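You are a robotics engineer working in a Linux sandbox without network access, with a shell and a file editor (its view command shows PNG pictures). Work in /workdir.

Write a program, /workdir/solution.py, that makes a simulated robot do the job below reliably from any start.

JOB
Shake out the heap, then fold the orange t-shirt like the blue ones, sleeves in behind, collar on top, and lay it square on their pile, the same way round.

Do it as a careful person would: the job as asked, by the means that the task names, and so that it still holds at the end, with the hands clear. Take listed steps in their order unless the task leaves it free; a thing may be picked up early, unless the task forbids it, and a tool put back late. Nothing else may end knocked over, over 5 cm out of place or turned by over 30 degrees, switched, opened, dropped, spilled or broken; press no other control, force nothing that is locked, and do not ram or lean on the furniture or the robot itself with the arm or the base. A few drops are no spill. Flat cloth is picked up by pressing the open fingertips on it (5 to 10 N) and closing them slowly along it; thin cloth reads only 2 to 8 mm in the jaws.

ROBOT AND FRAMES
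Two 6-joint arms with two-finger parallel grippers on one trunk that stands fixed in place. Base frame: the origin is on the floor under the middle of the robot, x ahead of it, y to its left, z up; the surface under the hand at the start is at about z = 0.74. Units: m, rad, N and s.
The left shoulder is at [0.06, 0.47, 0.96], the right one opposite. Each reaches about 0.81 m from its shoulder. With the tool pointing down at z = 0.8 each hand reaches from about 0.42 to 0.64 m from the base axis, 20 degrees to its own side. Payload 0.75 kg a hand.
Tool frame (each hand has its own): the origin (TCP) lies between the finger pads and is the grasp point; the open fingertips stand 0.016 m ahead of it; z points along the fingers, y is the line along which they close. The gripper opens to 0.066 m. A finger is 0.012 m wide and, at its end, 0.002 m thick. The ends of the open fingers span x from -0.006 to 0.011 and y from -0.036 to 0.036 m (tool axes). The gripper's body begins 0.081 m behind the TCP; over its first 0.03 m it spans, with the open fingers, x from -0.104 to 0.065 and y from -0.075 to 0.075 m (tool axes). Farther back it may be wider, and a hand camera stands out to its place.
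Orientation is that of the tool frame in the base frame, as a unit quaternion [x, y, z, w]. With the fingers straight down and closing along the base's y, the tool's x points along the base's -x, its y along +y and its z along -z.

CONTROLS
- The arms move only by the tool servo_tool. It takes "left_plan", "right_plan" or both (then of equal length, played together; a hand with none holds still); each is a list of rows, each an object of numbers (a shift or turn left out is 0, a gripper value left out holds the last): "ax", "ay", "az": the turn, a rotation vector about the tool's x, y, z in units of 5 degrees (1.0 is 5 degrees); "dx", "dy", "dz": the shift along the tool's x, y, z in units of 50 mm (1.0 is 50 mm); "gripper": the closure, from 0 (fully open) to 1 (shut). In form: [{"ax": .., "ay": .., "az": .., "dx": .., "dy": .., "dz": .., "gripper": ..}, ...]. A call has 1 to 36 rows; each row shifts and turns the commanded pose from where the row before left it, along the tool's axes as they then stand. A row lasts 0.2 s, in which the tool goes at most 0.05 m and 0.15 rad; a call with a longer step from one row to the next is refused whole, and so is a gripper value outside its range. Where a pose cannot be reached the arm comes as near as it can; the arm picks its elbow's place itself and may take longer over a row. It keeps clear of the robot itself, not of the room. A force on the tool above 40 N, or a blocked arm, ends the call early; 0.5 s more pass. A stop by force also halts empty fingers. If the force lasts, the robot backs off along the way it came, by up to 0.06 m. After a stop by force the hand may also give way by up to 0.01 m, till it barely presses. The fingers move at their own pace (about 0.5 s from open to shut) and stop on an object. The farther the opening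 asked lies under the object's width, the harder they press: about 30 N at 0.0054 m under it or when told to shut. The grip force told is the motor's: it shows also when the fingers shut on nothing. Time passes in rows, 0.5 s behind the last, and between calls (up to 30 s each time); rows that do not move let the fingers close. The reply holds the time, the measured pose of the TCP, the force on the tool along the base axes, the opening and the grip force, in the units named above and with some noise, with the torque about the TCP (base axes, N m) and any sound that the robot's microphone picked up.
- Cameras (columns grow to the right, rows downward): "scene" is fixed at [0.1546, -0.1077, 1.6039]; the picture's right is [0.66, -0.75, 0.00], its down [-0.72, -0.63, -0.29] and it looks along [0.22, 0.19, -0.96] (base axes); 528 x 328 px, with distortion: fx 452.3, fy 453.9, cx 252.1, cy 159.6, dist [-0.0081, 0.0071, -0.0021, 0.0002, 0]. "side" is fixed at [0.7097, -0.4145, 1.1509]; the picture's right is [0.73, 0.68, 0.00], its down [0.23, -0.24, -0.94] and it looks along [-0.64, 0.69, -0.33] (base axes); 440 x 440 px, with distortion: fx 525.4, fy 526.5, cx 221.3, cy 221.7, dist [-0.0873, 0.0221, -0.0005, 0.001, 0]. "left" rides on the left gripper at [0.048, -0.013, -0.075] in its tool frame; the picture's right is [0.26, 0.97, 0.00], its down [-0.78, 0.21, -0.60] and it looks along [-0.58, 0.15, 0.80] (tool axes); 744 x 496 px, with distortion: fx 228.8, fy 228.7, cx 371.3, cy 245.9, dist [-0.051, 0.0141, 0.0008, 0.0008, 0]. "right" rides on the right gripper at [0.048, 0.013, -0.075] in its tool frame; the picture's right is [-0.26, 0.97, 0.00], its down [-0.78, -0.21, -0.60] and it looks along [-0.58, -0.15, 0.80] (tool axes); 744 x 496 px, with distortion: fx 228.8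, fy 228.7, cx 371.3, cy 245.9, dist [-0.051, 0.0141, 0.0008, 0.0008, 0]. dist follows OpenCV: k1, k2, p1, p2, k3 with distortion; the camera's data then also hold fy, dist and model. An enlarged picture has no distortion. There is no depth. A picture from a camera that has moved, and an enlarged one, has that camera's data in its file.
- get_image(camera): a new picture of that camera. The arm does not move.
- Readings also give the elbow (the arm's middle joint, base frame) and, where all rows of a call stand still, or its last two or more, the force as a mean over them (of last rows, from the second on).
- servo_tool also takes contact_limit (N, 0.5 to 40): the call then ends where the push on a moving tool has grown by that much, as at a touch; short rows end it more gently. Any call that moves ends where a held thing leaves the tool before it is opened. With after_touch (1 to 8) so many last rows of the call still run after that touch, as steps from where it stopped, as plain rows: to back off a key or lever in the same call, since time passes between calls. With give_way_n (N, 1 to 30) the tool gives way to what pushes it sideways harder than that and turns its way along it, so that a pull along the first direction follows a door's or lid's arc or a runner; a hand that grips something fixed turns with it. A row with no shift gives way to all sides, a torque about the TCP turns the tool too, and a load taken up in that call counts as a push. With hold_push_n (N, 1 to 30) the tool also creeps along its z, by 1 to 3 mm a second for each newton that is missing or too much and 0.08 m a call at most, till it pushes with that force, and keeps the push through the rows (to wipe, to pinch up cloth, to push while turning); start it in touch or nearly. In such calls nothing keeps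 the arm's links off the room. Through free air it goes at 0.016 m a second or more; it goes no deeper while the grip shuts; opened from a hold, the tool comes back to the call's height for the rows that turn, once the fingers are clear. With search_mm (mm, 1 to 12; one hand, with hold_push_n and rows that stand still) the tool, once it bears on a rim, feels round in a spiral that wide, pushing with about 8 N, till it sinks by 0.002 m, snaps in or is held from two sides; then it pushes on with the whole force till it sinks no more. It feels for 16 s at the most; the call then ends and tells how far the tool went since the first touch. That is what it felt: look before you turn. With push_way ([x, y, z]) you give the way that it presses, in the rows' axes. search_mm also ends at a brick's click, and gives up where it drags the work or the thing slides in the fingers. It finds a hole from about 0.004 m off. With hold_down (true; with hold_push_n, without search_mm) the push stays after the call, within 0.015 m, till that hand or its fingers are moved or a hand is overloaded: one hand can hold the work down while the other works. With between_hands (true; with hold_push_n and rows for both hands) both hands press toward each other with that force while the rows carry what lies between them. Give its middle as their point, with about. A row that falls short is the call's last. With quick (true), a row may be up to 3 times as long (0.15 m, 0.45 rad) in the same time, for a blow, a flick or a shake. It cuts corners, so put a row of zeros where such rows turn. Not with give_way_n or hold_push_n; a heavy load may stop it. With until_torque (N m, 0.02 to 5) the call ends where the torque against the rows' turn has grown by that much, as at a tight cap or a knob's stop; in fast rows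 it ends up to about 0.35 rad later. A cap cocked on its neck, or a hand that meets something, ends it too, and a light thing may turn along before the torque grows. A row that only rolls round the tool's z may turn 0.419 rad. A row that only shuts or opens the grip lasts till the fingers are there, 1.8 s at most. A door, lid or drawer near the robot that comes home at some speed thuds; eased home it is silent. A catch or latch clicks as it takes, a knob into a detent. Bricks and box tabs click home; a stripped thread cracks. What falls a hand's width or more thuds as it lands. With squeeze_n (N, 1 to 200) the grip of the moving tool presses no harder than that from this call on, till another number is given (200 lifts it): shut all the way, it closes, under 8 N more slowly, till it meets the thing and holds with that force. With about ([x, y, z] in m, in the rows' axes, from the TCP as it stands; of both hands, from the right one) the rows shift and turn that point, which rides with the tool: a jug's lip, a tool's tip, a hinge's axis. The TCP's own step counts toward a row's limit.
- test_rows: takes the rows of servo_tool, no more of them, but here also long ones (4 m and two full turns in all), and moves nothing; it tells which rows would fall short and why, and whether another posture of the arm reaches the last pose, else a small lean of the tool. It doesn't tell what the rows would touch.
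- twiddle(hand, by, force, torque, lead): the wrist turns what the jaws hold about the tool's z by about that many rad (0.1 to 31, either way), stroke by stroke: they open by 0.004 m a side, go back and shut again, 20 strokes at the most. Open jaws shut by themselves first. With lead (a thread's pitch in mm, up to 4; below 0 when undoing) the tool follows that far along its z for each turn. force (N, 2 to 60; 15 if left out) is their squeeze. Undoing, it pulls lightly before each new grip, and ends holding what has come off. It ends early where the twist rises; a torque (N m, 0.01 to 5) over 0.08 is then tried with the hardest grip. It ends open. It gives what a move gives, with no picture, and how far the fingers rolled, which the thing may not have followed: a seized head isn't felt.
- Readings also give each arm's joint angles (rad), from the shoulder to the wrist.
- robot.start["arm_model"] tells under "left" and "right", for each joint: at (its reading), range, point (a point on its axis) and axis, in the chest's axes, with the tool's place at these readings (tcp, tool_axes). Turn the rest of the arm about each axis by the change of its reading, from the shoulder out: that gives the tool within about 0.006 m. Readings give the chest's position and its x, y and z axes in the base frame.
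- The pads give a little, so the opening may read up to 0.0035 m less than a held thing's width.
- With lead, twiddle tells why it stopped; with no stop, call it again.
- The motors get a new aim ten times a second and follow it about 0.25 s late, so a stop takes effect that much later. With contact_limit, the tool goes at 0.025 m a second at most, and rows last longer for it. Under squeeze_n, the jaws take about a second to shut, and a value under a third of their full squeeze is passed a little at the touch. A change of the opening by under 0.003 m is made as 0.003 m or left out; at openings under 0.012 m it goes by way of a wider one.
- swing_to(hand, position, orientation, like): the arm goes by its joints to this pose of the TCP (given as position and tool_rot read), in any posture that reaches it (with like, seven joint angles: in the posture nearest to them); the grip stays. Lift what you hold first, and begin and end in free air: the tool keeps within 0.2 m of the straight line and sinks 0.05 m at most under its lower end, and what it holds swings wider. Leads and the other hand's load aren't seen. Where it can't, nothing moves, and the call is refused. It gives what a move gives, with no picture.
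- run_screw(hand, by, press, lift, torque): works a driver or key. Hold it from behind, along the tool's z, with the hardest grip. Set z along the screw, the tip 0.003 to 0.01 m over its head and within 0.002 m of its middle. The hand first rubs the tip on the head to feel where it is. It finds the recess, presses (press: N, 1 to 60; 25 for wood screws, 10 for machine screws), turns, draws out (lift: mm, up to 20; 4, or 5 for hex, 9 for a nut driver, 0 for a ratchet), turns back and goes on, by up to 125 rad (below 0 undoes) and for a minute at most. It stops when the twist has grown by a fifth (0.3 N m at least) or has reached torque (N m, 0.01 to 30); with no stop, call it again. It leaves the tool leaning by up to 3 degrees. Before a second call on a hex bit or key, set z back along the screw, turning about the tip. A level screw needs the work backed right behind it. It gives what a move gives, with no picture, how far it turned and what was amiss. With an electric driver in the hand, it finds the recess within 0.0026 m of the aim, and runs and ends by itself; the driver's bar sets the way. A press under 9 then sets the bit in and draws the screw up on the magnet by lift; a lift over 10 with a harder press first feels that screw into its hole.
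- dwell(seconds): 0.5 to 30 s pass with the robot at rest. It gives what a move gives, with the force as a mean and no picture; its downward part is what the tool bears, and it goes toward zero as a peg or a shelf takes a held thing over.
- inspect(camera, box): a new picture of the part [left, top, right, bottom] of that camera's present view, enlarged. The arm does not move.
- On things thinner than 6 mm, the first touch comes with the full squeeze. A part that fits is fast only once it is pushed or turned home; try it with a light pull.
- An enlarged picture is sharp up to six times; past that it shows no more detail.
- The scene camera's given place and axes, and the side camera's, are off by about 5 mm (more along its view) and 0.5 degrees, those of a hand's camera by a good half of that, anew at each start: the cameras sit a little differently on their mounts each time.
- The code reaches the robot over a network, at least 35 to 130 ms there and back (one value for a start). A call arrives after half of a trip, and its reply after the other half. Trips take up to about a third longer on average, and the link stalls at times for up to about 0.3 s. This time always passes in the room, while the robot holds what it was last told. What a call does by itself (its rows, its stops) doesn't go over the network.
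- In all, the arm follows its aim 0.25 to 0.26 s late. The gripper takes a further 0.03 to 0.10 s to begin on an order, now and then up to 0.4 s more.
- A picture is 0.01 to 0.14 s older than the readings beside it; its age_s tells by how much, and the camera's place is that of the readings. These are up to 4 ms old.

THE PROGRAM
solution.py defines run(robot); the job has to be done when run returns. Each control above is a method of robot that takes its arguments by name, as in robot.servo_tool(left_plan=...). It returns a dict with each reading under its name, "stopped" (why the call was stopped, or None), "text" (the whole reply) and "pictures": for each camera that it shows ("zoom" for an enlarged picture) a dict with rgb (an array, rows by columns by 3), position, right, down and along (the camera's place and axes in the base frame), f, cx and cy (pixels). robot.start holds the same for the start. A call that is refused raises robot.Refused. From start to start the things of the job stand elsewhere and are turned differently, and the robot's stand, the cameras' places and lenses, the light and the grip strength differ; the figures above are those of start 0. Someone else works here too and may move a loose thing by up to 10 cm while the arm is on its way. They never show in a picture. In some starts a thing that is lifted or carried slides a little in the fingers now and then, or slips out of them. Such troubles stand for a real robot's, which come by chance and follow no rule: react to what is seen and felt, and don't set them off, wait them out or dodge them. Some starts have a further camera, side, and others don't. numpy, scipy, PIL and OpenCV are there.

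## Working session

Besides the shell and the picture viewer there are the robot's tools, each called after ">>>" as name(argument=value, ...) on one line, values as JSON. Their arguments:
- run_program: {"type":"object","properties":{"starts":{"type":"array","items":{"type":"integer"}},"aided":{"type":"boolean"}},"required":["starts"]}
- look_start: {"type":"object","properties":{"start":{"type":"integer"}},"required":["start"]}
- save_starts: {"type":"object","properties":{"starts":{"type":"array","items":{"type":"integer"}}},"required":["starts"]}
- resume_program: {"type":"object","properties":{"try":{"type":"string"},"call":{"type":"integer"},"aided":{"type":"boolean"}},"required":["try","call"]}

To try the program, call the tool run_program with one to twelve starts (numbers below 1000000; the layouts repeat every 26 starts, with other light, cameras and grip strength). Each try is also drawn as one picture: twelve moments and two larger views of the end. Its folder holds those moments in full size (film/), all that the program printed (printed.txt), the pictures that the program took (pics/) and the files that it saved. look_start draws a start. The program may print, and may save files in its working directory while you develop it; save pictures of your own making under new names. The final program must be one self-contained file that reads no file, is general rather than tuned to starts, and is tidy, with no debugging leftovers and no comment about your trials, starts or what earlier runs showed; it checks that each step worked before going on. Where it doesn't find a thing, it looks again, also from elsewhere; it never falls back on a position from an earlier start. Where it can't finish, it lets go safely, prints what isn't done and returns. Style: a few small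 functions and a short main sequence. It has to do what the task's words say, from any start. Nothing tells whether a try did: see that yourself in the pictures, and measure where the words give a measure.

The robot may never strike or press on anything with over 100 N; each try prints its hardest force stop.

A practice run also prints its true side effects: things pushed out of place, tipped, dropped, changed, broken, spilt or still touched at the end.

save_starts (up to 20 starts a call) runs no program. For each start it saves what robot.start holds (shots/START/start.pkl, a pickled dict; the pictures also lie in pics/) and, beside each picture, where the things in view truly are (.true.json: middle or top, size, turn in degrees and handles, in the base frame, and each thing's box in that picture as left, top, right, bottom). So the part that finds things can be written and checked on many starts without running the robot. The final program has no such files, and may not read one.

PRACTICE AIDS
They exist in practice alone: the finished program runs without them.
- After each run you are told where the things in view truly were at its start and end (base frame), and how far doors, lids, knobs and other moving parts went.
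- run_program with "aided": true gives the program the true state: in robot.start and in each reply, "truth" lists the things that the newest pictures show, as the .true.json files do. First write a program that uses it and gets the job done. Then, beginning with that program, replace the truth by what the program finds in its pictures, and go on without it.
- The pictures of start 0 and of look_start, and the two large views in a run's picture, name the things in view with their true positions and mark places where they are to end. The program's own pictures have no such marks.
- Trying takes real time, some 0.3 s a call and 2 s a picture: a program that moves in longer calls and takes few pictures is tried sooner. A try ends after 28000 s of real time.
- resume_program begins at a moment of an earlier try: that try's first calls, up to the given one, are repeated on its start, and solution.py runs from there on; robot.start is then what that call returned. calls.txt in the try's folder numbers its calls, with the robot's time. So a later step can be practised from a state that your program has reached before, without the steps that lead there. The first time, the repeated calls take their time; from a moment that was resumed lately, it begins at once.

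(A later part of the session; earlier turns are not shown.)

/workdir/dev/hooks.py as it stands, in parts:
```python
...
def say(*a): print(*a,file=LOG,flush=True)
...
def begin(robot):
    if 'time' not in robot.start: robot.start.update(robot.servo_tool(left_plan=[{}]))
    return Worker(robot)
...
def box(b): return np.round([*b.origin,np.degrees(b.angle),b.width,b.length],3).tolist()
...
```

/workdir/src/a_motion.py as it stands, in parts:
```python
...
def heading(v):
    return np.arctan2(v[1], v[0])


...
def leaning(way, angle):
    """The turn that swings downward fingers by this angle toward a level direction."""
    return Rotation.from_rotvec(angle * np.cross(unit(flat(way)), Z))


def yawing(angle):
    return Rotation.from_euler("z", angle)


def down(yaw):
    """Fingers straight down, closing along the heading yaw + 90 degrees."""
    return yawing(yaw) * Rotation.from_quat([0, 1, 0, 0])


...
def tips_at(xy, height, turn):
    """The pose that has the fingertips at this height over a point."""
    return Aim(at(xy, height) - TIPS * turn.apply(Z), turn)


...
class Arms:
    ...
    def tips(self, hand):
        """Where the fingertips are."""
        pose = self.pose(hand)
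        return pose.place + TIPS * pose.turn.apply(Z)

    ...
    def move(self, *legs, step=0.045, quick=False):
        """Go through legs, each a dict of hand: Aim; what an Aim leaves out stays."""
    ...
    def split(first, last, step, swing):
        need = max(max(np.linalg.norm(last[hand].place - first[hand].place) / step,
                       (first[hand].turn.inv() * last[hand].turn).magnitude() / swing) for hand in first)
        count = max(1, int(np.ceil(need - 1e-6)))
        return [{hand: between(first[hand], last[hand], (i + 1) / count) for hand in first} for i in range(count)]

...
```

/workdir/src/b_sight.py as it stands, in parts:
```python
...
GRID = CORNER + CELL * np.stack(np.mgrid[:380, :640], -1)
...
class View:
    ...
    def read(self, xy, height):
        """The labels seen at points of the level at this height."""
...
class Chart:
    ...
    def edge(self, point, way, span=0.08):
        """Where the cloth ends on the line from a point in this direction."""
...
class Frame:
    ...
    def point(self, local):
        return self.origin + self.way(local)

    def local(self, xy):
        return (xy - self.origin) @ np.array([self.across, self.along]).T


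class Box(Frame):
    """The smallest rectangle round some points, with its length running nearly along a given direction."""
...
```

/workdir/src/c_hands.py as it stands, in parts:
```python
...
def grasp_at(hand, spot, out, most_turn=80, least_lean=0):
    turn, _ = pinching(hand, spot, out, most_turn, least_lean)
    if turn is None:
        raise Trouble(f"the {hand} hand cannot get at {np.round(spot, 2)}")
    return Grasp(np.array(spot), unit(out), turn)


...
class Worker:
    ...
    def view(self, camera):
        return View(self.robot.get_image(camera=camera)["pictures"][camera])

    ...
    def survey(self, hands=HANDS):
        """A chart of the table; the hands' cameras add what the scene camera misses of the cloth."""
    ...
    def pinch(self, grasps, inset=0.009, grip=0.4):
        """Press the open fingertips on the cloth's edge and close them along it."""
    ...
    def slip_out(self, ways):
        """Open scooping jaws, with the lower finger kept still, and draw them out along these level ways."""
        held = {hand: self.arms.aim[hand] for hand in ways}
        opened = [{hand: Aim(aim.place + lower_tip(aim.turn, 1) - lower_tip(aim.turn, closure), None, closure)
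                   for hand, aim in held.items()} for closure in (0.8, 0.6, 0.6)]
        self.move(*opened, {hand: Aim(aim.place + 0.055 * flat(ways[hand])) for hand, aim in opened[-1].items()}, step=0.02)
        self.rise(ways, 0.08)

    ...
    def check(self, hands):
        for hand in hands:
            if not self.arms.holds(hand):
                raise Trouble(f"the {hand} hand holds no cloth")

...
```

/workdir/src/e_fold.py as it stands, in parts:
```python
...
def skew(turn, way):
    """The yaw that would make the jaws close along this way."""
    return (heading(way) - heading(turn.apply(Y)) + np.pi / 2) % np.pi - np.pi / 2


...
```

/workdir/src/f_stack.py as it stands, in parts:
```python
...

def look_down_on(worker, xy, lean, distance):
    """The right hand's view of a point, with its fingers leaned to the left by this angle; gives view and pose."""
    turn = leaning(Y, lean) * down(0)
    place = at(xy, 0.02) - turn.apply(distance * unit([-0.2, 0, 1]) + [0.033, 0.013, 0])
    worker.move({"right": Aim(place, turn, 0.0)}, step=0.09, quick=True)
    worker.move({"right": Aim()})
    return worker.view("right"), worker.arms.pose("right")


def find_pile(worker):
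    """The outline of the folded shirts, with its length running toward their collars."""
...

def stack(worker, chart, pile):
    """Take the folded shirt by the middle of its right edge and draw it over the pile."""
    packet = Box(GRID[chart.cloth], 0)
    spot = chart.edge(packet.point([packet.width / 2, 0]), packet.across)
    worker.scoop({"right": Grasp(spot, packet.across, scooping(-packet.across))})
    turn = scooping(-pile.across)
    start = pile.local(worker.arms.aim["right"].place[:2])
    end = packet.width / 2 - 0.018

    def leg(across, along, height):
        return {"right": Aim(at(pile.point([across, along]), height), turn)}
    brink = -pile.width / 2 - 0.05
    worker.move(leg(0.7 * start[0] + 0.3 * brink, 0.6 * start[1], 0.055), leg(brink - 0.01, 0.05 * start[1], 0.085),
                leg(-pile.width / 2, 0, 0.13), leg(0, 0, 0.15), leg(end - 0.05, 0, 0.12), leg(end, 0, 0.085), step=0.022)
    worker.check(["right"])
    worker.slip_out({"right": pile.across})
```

```bash
cd /workdir && ./show 11 4 280 | grep -v '^[0-9]* \[\(pinch\|stretch\|retire\|rise\|let_go\)'
```

```text
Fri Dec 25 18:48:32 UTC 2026
runs/036_start0 91 132.1 s get_image
  survey: area 0.090 print True blind 0 cam {'left': [2.4, 0.4, 0.0], 'right': [0.0, 0.0, 0.0]} real 4
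flank 0.776
  edge shift left 9 spot [ 0.519 -0.036] lean 36 off 0
  edge shift right 3 spot [ 0.265 -0.218] lean 0 off 0
9 [shut<pinch] t=71.3 l:[0.518, -0.034, 0.764] e=[5, -6, 10] o=2.3 r:[0.267, -0.207, 0.757] e=[8, 7, 7] o=2.7 
11 [spread<run] t=75.4 l:[0.434, 0.076, 1.23] e=[-2, -9, -8] o=2.3 r:[0.484, -0.183, 1.184] e=[0, 8, -5] o=2.3 
15 [shake<spread] t=80.2 l:[0.422, 0.114, 1.247] e=[-6, -9, 2] o=2.3 r:[0.485, -0.217, 1.185] e=[-6, 12, 2] o=2.3 
16 [spread<run] t=87.8 l:[0.252, 0.078, 0.766] e=[7, -1, 1] o=2.3 r:[0.354, -0.234, 0.764] e=[4, 7, -1] o=2.3 
width 0.33291068549394515
[ 0.47027217 -0.24119596] 103.91143698438205 0.7295597484276729
  profile 1 [149, 154, 156, 154, 153, 156, 211, 231, 203, 148]
  profile -1 [50, 57, 121, 124, 132, 137, 138, 143, 103, 5]
18 [turn_over<fold_near_side] t=90.3 l:[0.362, 0.102, 0.778] e=[0, -3, 6] o=2.3 r:[0.425, -0.208, 0.775] e=[-1, 8, 3] o=2.3 
19 [brush_off<fold_near_side] t=91.5 l:[0.362, 0.102, 0.776] e=[0, -2, 5] o=26.1 r:[0.426, -0.21, 0.775] e=[0, 6, 3] o=26.1 
20 [brush_off<fold_near_side] t=93.2 l:[0.397, 0.113, 0.843] e=[-4, -2, -8] o=26.1 r:[0.461, -0.202, 0.84] e=[-3, 5, -11] o=26.1 
  survey: area 0.105 print False blind 0 cam {'left': [2.4, 0.4, 0.0], 'right': [0.0, 0.0, 0.0]} real 155
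[ 0.46467193 -0.24000066] 103.08495160640922 0.8490566037735849
  profile 1 [149, 155, 157, 155, 153, 157, 210, 230, 201, 137]
  profile -1 [86, 84, 90, 89, 92, 93, 91, 95, 99, 99]
  edge shift left 0 spot [0.62  0.105] lean 27 off 0
  edge shift right 11 spot [ 0.606 -0.189] lean 24 off 10
28 [shut<pinch] t=100.9 l:[0.611, 0.1, 0.763] e=[5, -7, 9] o=2.7 r:[0.606, -0.192, 0.758] e=[6, 8, 7] o=3.1 
29 [turn_over<fold_far_side] t=103.1 l:[0.406, 0.048, 0.78] e=[7, -2, 9] o=2.7 r:[0.506, -0.212, 0.772] e=[6, 4, 1] o=3.1 
30 [brush_off<fold_far_side] t=104.0 l:[0.405, 0.05, 0.777] e=[6, -1, 6] o=26.5 r:[0.506, -0.212, 0.771] e=[6, 4, 1] o=26.1 
31 [brush_off<fold_far_side] t=105.8 l:[0.362, 0.042, 0.844] e=[2, 1, -6] o=26.5 r:[0.466, -0.222, 0.848] e=[4, 4, -3] o=26.1 
  survey: area 0.076 print False blind 0 cam {'left': [2.4, 0.4, 0.0], 'right': [0.0, 0.0, 0.0]} real 209
  profile 1 [96, 99, 105, 111, 112, 109, 105, 108, 108, 102]
  profile -1 [67, 69, 75, 79, 85, 88, 86, 89, 91, 94]
STRIP [0.43, -0.033, 105.422, 0.203, 0.417]
  edge shift left -6 spot [0.465 0.165] lean 0 off 0
  edge shift right 1 spot [0.29  0.118] lean 12 off 0
39 [shut<pinch] t=114.6 l:[0.457, 0.147, 0.759] e=[7, -7, 12] o=2.7 r:[0.306, 0.109, 0.759] e=[4, 4, 6] o=6.2 
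40 [fold_across<run] t=117.1 l:[0.455, 0.166, 0.97] e=[0, -4, 4] o=2.7 r:[0.294, 0.128, 0.944] e=[-3, 2, -21] o=3.5 
hem -0.01600000000000014 top 0.16899776482997172
42 [fold_across<run] t=120.4 l:[0.506, -0.012, 0.784] e=[1, -1, 3] o=2.7 r:[0.35, -0.047, 0.788] e=[3, 6, 7] o=3.1 
43 [brush_off<fold_across] t=126.0 l:[0.507, -0.014, 0.785] e=[2, -3, 4] o=26.5 r:[0.35, -0.049, 0.785] e=[3, 5, 5] o=26.1 
44 [brush_off<fold_across] t=127.7 l:[0.516, -0.048, 0.844] e=[0, 1, -17] o=26.5 r:[0.356, -0.09, 0.851] e=[-1, 2, -9] o=26.1 
  survey: area 0.044 print True blind 0 cam {'left': [2.4, 0.4, 0.0], 'right': [0.0, 0.0, 0.0]} real 323
PACKET [0.44, 0.038, 288.435, 0.238, 0.211]
47 [look_down_on<run] t=131.3 r:[0.42, -0.126, 0.948] e=[0, 5, 9] o=65.9 
48 [look_down_on<run] t=132.0 r:[0.421, -0.126, 0.946] e=[1, 5, 7] o=65.9 
```

View /workdir/t.png

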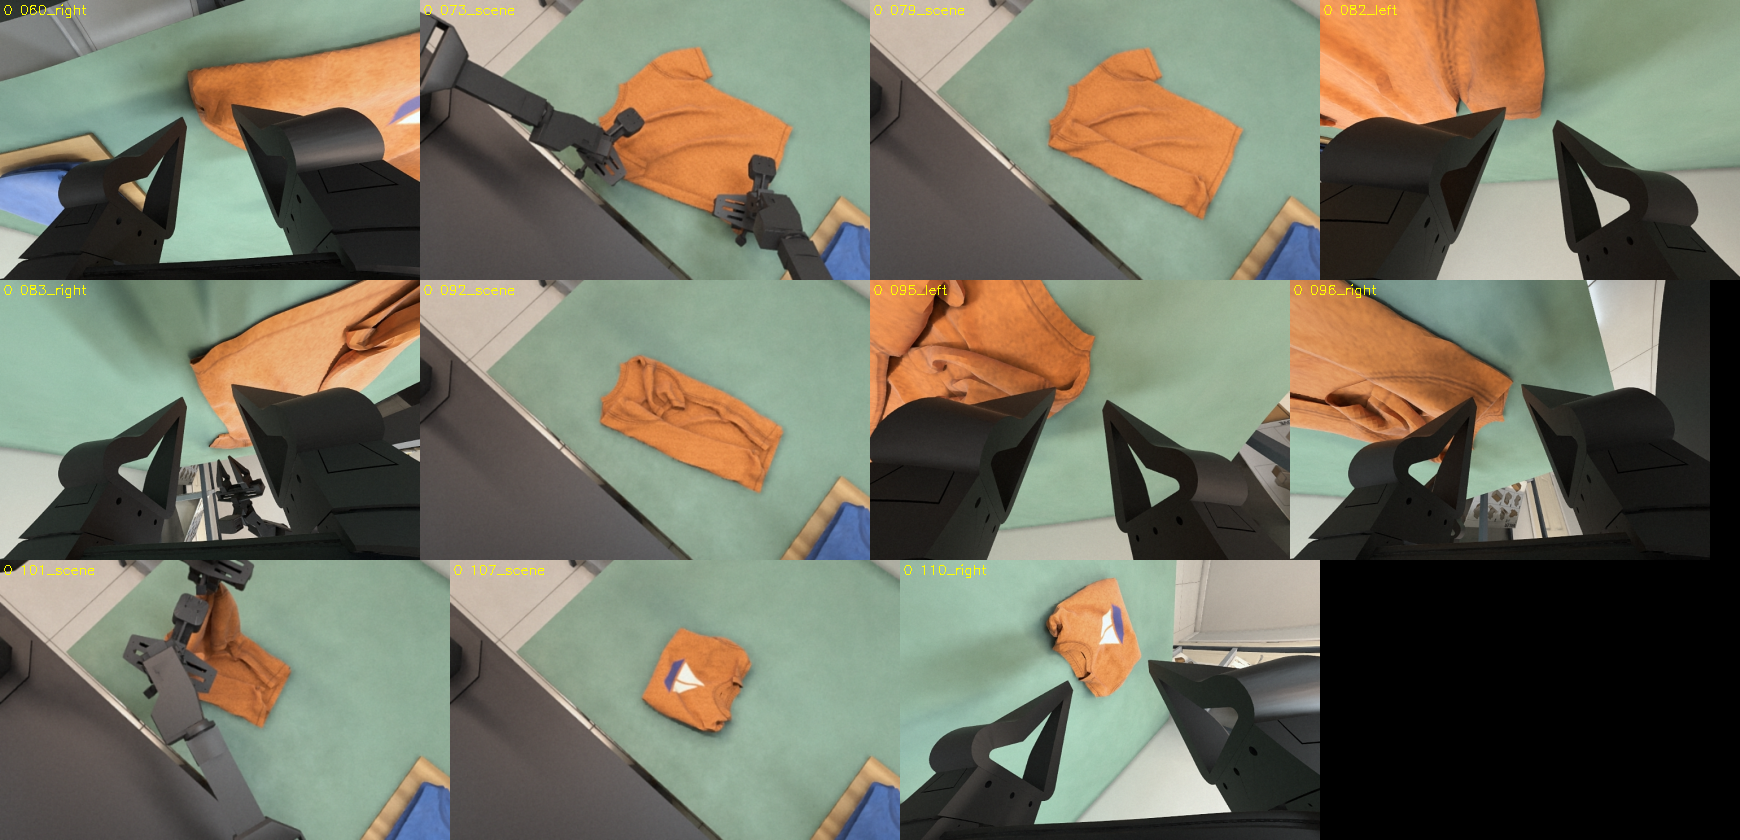

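```bash
cd /workdir && cat > zoom <<'E'
#!/usr/bin/env python3
# zoom files... : crop round the orange cloth, enlarge
import sys,cv2,numpy as np
S=int(sys.argv[1]); cols=int(sys.argv[2]); ims=[]
for f in sys.argv[3:]:
    im=cv2.imread(f); b,g,r=[im[...,i].astype(int)+4 for i in range(3)]
    m=((r>1.38*g)&(g>1.25*b)&(r>70)).astype('u1'); m=cv2.morphologyEx(m,cv2.MORPH_CLOSE,np.ones((9,9)))
    n,l,st,_=cv2.connectedComponentsWithStats(m)
    if n<2: x,y,w,h=0,0,im.shape[1],im.shape[0]
    else: x,y,w,h=st[1+st[1:,4].argmax(),:4]
    s=max(w,h)*0.62+6; c=(x+w/2,y+h/2); k=S/2/s
    o=cv2.warpAffine(im,np.array([[k,0,S/2-k*c[0]],[0,k,S/2-k*c[1]]]),(S,S),flags=cv2.INTER_CUBIC)
    cv2.putText(o,f.split('start')[-1].split('/')[0]+' '+f.split('/')[-1][:-4],(2,14),0,.5,(0,255,255)); ims.append(o)
while len(ims)%cols: ims.append(np.zeros_like(ims[0]))
cv2.imwrite('/workdir/t.png',np.vstack([np.hstack(ims[i:i+cols]) for i in range(0,len(ims),cols)]))
E
chmod +x zoom; D=runs/036_start0/pics; ./zoom 520 3 $D/073_scene.png $D/079_scene.png $D/092_scene.png $D/101_scene.png $D/107_scene.png $D/110_right.png
```

```text
(no output)
```

View /workdir/t.png

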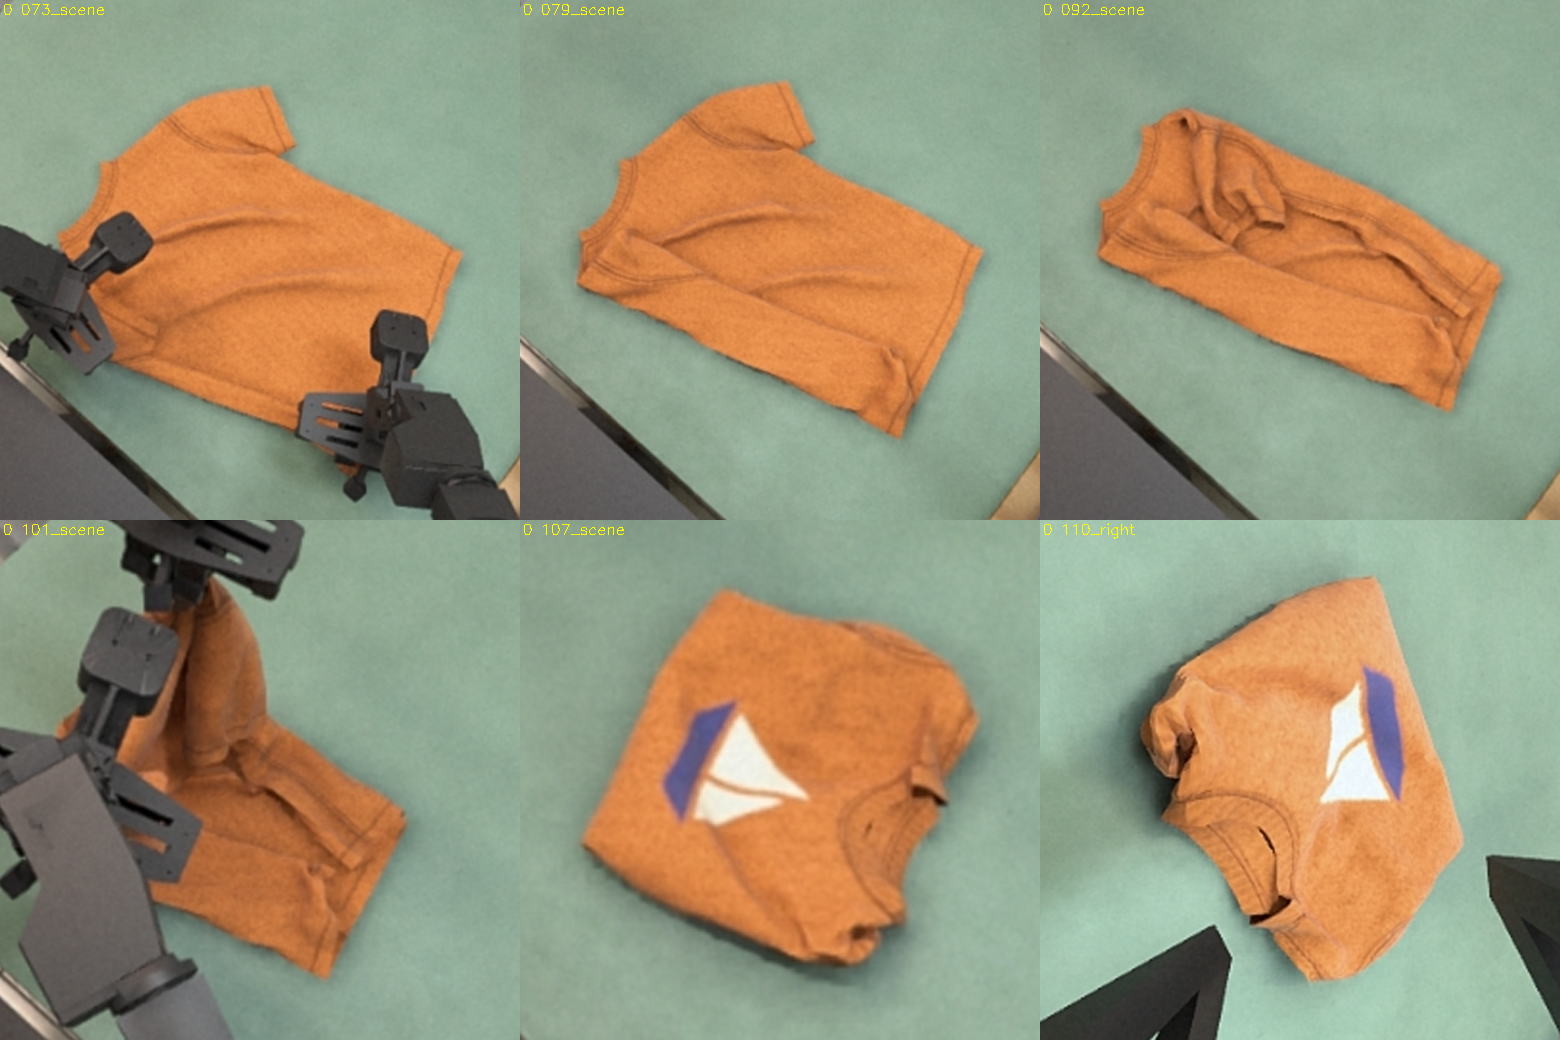

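```bash
cd /workdir && python3 - <<'E'
s=open('src/f_stack.py').read()
s=s[:s.index('def stack(')]+'''def stack(worker, chart, packet, pile):
    """Take the folded shirt by the middle of its right edge, hang it over the pile and lay it down to the right."""
    grasp = grasp_at("right", chart.edge(packet.point([packet.width / 2, 0]), packet.across), packet.across, 20)
    worker.pinch({"right": grasp}, inset=0.012, grip=0.1)
    held = packet.local(worker.arms.tips("right")[:2])
    upright = down(heading(-grasp.turn.apply(X)) + skew(grasp.turn, packet.across))
    turn = yawing((pile.angle - packet.angle + np.pi) % (2 * np.pi) - np.pi) * upright

    def leg(across, height, lean=0.0):
        return {"right": tips_at(pile.point([across, 0]), PILE + height, leaning(-pile.across, lean) * turn)}
    worker.move({"right": tips_at(packet.point(held - [0.02, 0]), 0.09, grasp.turn)},
                {"right": tips_at(packet.point(held - [0.09, 0]), 0.19, upright)},
                {"right": tips_at(packet.point(held - [0.11, 0]), PILE + 0.23, upright)}, step=0.03)
    worker.view('side')
    worker.move(leg(-pile.width / 2 - 0.03, 0.23), step=0.035)
    worker.check(["right"])
    worker.view('side'); worker.view('scene')
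    end = packet.width / 2 - 0.025
    worker.move(leg(-pile.width / 2 - 0.01, 0.20), leg(end - 0.12, 0.13, 0.3), leg(end - 0.05, 0.06, 0.6), leg(end, 0.025, 0.8), step=0.022)
    worker.check(["right"])
    worker.view('right')
    worker.slip_out({"right": pile.across})
'''
s=s.replace("def look_down_on(","PILE = 0.05                  # height of the pile\n\n\ndef look_down_on(")
open('src/f_stack.py','w').write(s)
E
cat > dev/n7.py <<'E'
def run(robot):
    w=begin(robot); w.near_edge=0.195
    try:
        chart=w.survey(); packet=Box(GRID[chart.cloth],np.radians(-75)); say('PACKET',box(packet))
        pile=find_pile(w); say('PILE',box(pile))
        stack(w,chart,packet,pile)
        look_down_on(w,pile.origin,0,0.25); look_down_on(w,pile.origin,0.8,0.2)
    except Trouble as e: say('TROUBLE',e)
E
./mk dev/n7.py; sed -n 80,91p runs/036_start0/calls.txt
```

```text
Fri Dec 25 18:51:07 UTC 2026
80 112.5 s servo_tool
81 114.6 s servo_tool
82 117.1 s servo_tool
83 117.2 s get_image
84 120.4 s servo_tool
85 126.0 s servo_tool
86 127.7 s servo_tool
87 129.8 s servo_tool
88 129.8 s get_image
89 131.3 s servo_tool
90 132.0 s servo_tool
91 132.1 s get_image
```

>>> resume_program(try="runs/036_start0", call=87)

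```text
start 0: the program ran to its end; ended at 155 s after 26 calls; force stops 0; side effects: try tee is still touched; picture: runs/037_start0/film.png
truly, at the start (base frame, m): orange t-shirt middle [0.346, -0.042, 0.774], its own corners (two of the hem, then the upper outer ends) [[0.277, -0.037, 0.742], [0.333, -0.042, 0.741], [0.367, -0.138, 0.741], [0.293, 0.044, 0.745]], the middle of its top edge [0.437, -0.055, 0.742], 21% lying open
truly, at the end (base frame, m): orange t-shirt middle [0.438, -0.392, 0.883], its own corners (two of the hem, then the upper outer ends) [[0.501, -0.401, 0.765], [0.481, -0.403, 0.895], [0.454, -0.402, 0.979], [0.463, -0.303, 0.747]], the middle of its top edge [0.485, -0.443, 0.906], 14% lying open; folded blue t-shirt middle [0.413, -0.508, 0.779], turned -89.0 degrees; folded blue t-shirt middle [0.423, -0.504, 0.758], turned -91.0 degrees; pile board middle [0.418, -0.503, 0.744], turned -90.0 degrees
```

```bash
cd /workdir && ./show 7 4 300 | grep -v '^[0-9]* \[\(look\|retire\|rise\|let_go\)'
```

```text
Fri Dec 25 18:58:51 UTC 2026
runs/037_start0 113 154.8 s servo_tool
  survey: area 0.044 print True blind 0 cam {'left': [0.0, 0.0, 0.0], 'right': [0.0, 0.0, 0.0]} real 300
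PACKET [0.439, 0.038, -71.565, 0.239, 0.211]
PILE [0.404, -0.504, 1.507, 0.182, 0.217]
16 [pinch<stack] t=141.5 r:[0.337, 0.003, 0.887] e=[-4, -2, 1] o=58.9 
17 [pinch<stack] t=142.6 r:[0.34, 0.008, 0.809] e=[0, 3, 8] o=58.9 
  edge shift right -2 spot [0.329 0.001] lean 0 off 0
19 [pinch<stack] t=144.1 r:[0.343, 0.008, 0.761] e=[1, 5, 18] o=58.5 
20 [shut<pinch] t=145.7 r:[0.345, 0.006, 0.76] e=[3, 3, 11] o=6.6 
21 [stack<run] t=148.8 r:[0.444, 0.045, 1.014] e=[-6, 4, -22] o=6.2 
23 [stack<run] t=152.1 r:[0.406, -0.378, 1.037] e=[5, 5, 1] o=6.2 
26 [stack<run] t=154.8 r:[0.4, -0.406, 1.001] e=[-6, 203, 175] o=6.2 !! right hand out of reach, approached as far as the arm can
TROUBLE right hand out of reach, approached as far as the arm can
```

View /workdir/t.png

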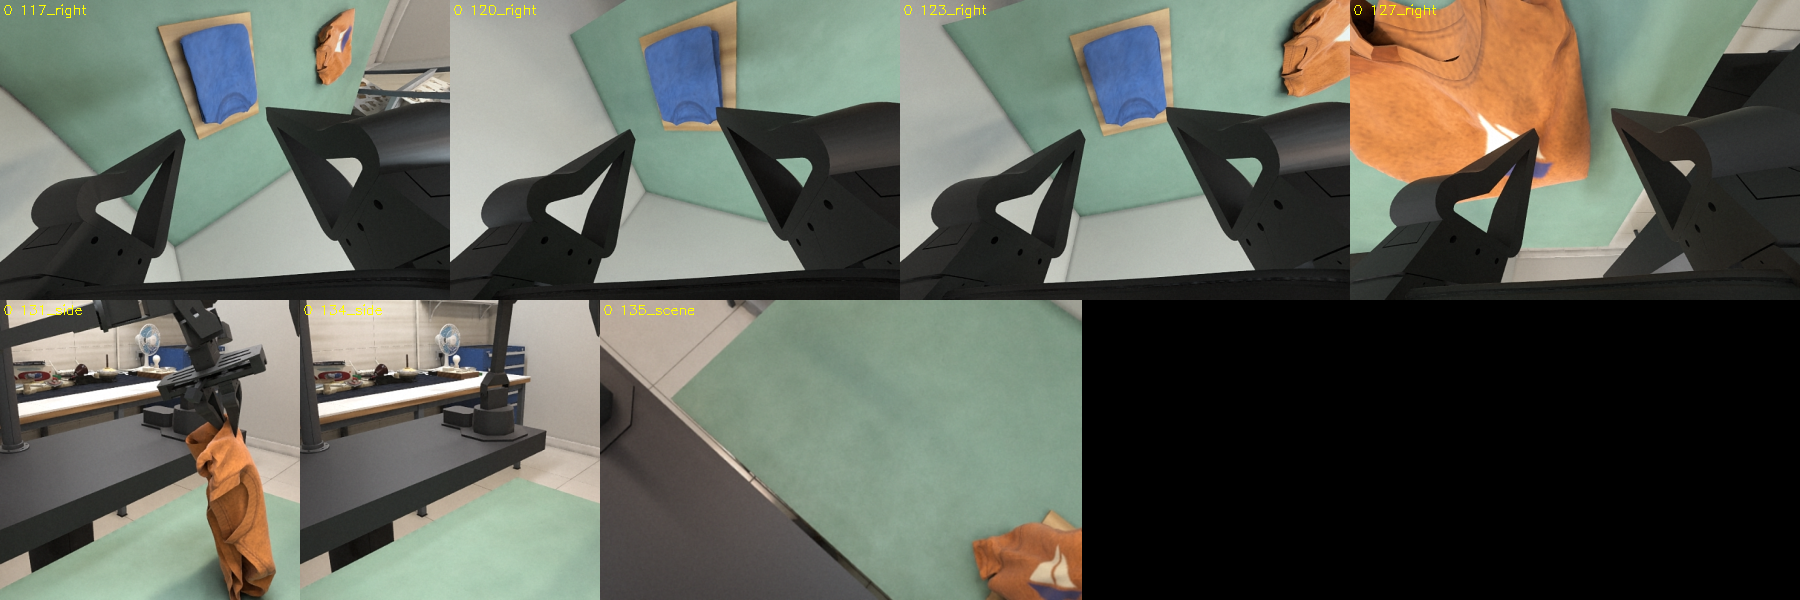

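```bash
cd /workdir; ls; ls src dev; wc -l src/*; cat src/a_motion.py
```

```text
__pycache__
brief
charts
dev
m_scene.png
mk
old
pics
runs
shots
show
solution.py
src
start0
t.png
t1.png
zoom
dev:
draw.py
e1.py
e10.py
e11.py
e12.py
e13.py
e14.py
e15.py
e16.py
e2.py
e3.py
e4.py
e5.py
e6.py
e7.py
e8.py
e9.py
hooks.py
lib0.py
lib1.py
lib2.py
lib3.py
lib4.py
lib5.py
lib6.py
m1.py
m2.py
m3.py
m4.py
m5.py
m6.py
n0.py
n1.py
n2.py
n3.py
n4.py
n5.py
n6.py
n7.py
off.py
pile_off.py
rect.py
see.py
sheet.py
topv.py

src:
a_motion.py
b_sight.py
c_hands.py
d_open.py
e_fold.py
f_stack.py
  203 src/a_motion.py
  281 src/b_sight.py
  166 src/c_hands.py
   82 src/d_open.py
   74 src/e_fold.py
   51 src/f_stack.py
  857 total
"""Shake out a heaped t-shirt, fold it like the ones on the pile and lay it on them."""
import copy
from collections import namedtuple

import cv2
import numpy as np
from scipy.ndimage import map_coordinates
from scipy.optimize import least_squares
from scipy.spatial.transform import Rotation

HANDS = ("left", "right")
SIDE = {"left": 1, "right": -1}
OTHER = {"left": "right", "right": "left"}
X, Y, Z = np.eye(3)
TABLE = 0.74                 # height of the table top
BEAM = 0.175                 # front of the beam that carries the arms
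UPPER_ARM, FOREARM, HAND = 0.306, 0.300, 0.200
TIPS = 0.016                 # fingertips ahead of the tool point
HALF_JAW = 0.034             # half of the full opening
EMPTY = 0.0007               # shut jaws that read less hold nothing


class Trouble(Exception):
    """A step did not work."""


# ---------------------------------------------------------------- geometry

def unit(v):
    return np.asarray(v, float) / np.linalg.norm(v)


def at(xy, height=0.0):
    """The point at this height over the table."""
    return np.array([xy[0], xy[1], TABLE + height])


def flat(v):
    return np.array([v[0], v[1], 0.0])


def heading(v):
    return np.arctan2(v[1], v[0])


def toward(angle):
    return np.array([np.cos(angle), np.sin(angle)])


def leftward(v):
    return np.array([-v[1], v[0]])


def leaning(way, angle):
    """The turn that swings downward fingers by this angle toward a level direction."""
    return Rotation.from_rotvec(angle * np.cross(unit(flat(way)), Z))


def yawing(angle):
    return Rotation.from_euler("z", angle)


def down(yaw):
    """Fingers straight down, closing along the heading yaw + 90 degrees."""
    return yawing(yaw) * Rotation.from_quat([0, 1, 0, 0])


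def shoulder(hand):
    return np.array([0.06, 0.47 * SIDE[hand], 0.96])


def arm_angles(hand, place, turn):
    """Room left to the arm's limits (m), the forearm's frame and the three wrist angles."""
    wrist = place - HAND * turn.apply(Z) - shoulder(hand)
    span = np.linalg.norm(wrist)
    slope = np.arctan2(np.hypot(*wrist[:2]), wrist[2])
    bend = [np.arccos(np.clip((a * a + span * span - b * b) / (2 * a * span), -1, 1))
            for a, b in ((UPPER_ARM, FOREARM), (FOREARM, UPPER_ARM))]
    forearm = Rotation.from_euler("ZY", [heading(wrist), slope + bend[1]])
    m = (forearm.inv() * turn).as_matrix()
    roll, pitch, twist = np.arctan2(m[1, 2], m[0, 2]), np.arccos(m[2, 2]), np.arctan2(m[2, 1], -m[2, 0])
    room = min(0.6 - span, 0.2 * (1.419 - slope + bend[0]), 0.2 * (2.199 - pitch), 0.2 * (3.0 - abs(twist)))
    return room, forearm, (roll, pitch, twist)


def room(hand, place, turn):
    return arm_angles(hand, place, turn)[0]


def within_reach(hand, place, turn):
    """This orientation, with the fingers swung away from the shoulder as far as the reach asks."""
    line = unit(place - shoulder(hand))
    longest = leaning(line, -0.26).apply(line)
    swing = Rotation.align_vectors([longest], [turn.apply(Z)])[0].as_rotvec()
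    for share in np.linspace(0, 1, 51):
        swung = Rotation.from_rotvec(share * swing) * turn
        if room(hand, place, swung) > 0.006:
            return swung
    raise Trouble(f"the {hand} hand cannot reach {np.round(place, 2)}")


def pinching(hand, xy, across, most_turn=80, least_lean=0):
    """Orientation with both fingertips level at xy, closing as nearly along `across` as the arm can.

    Returns it with its awkwardness (rad), or (None, inf).
    """
    outward = heading(at(xy) - shoulder(hand))
    yaw = (heading(across) - outward) % np.pi - np.pi / 2 + outward
    choices = sorted((abs(lean) + 1.3 * abs(more), lean, more)
                     for lean in range(least_lean, 55, 3) for more in range(-most_turn, most_turn + 1, 10))
    for cost, lean, more in choices:
        way = yaw + np.radians(more)
        turn = leaning(toward(way), np.radians(lean)) * down(way)
        if all(room(hand, at(xy) - back * turn.apply(Z), turn) > 0.010 for back in (0.008, 0.07)):
            return turn, np.radians(cost)
    return None, np.inf


# ---------------------------------------------------------------- moving

Aim = namedtuple("Aim", "place turn grip", defaults=(None, None, None))


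def tips_at(xy, height, turn):
    """The pose that has the fingertips at this height over a point."""
    return Aim(at(xy, height) - TIPS * turn.apply(Z), turn)


def between(first, last, share):
    """The pose at this share of the way between two poses."""
    swing = (first.turn.inv() * last.turn).as_rotvec()
    return Aim(first.place + share * (last.place - first.place),
               first.turn * Rotation.from_rotvec(share * swing), last.grip)


class Arms:
    """Both arms: keeps track of the commanded poses and turns ways into rows."""

    def __init__(self, robot):
        self.robot = robot
        self.readings = robot.start
        self.aim = {hand: self.pose(hand) for hand in HANDS}

    def pose(self, hand):
        return Aim(np.array(self.readings[hand + "_position"]), Rotation.from_quat(self.readings[hand + "_tool_rot"]))

    def tips(self, hand):
        """Where the fingertips are."""
        pose = self.pose(hand)
        return pose.place + TIPS * pose.turn.apply(Z)

    def holds(self, hand):
        return EMPTY < self.readings[hand + "_opening"] < 0.02

    def gap(self):
        return np.linalg.norm(self.pose("left").place - self.pose("right").place)

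    def move(self, *legs, step=0.045, quick=False):
        """Go through legs, each a dict of hand: Aim; what an Aim leaves out stays."""
        swing = 0.42 if quick else 0.14
        hands = [hand for hand in HANDS if any(hand in leg for leg in legs)]
        wanted = {hand: self.aim[hand] for hand in hands}
        poses = [wanted]
        for leg in legs:
            goal = {}
            for hand in hands:
                place, turn, grip = leg.get(hand, Aim())
                goal[hand] = Aim(wanted[hand].place if place is None else np.array(place, float),
                                 wanted[hand].turn if turn is None else turn, grip)
            for pose in self.split(wanted, goal, step, swing):
                pose = {hand: aim._replace(turn=within_reach(hand, aim.place, aim.turn)) for hand, aim in pose.items()}
                poses += self.split(poses[-1], pose, step * 1.05, swing * 1.05)
            wanted = goal
        for first in range(0, len(poses) - 1, 36):
            self.play(poses[first:first + 37], quick)

    @staticmethod
    def split(first, last, step, swing):
        need = max(max(np.linalg.norm(last[hand].place - first[hand].place) / step,
                       (first[hand].turn.inv() * last[hand].turn).magnitude() / swing) for hand in first)
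        count = max(1, int(np.ceil(need - 1e-6)))
        return [{hand: between(first[hand], last[hand], (i + 1) / count) for hand in first} for i in range(count)]

    def play(self, poses, quick):
        plans = {hand + "_plan": [] for hand in poses[0]}
        for before, after in zip(poses, poses[1:]):
            for hand, aim in after.items():
                back = before[hand].turn.inv()
                values = [*back.apply(aim.place - before[hand].place) / 0.05,
                          *(back * aim.turn).as_rotvec(degrees=True) / 5]
                row = dict(zip(("dx", "dy", "dz", "ax", "ay", "az"), map(float, values)))
                if aim.grip is not None:
                    row["gripper"] = float(aim.grip)
                plans[hand + "_plan"].append(row)
        try:
            self.readings = self.robot.servo_tool(**plans, quick=quick)
        except self.robot.Refused as refusal:
            raise Trouble(f"a move was refused: {refusal}") from None
        why = self.readings["stopped"] or next((key for key in self.readings if "out of reach" in key), None)
        for hand, aim in poses[-1].items():
            self.aim[hand] = self.pose(hand) if why else aim._replace(grip=None)
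        if why:
            raise Trouble(why)
```

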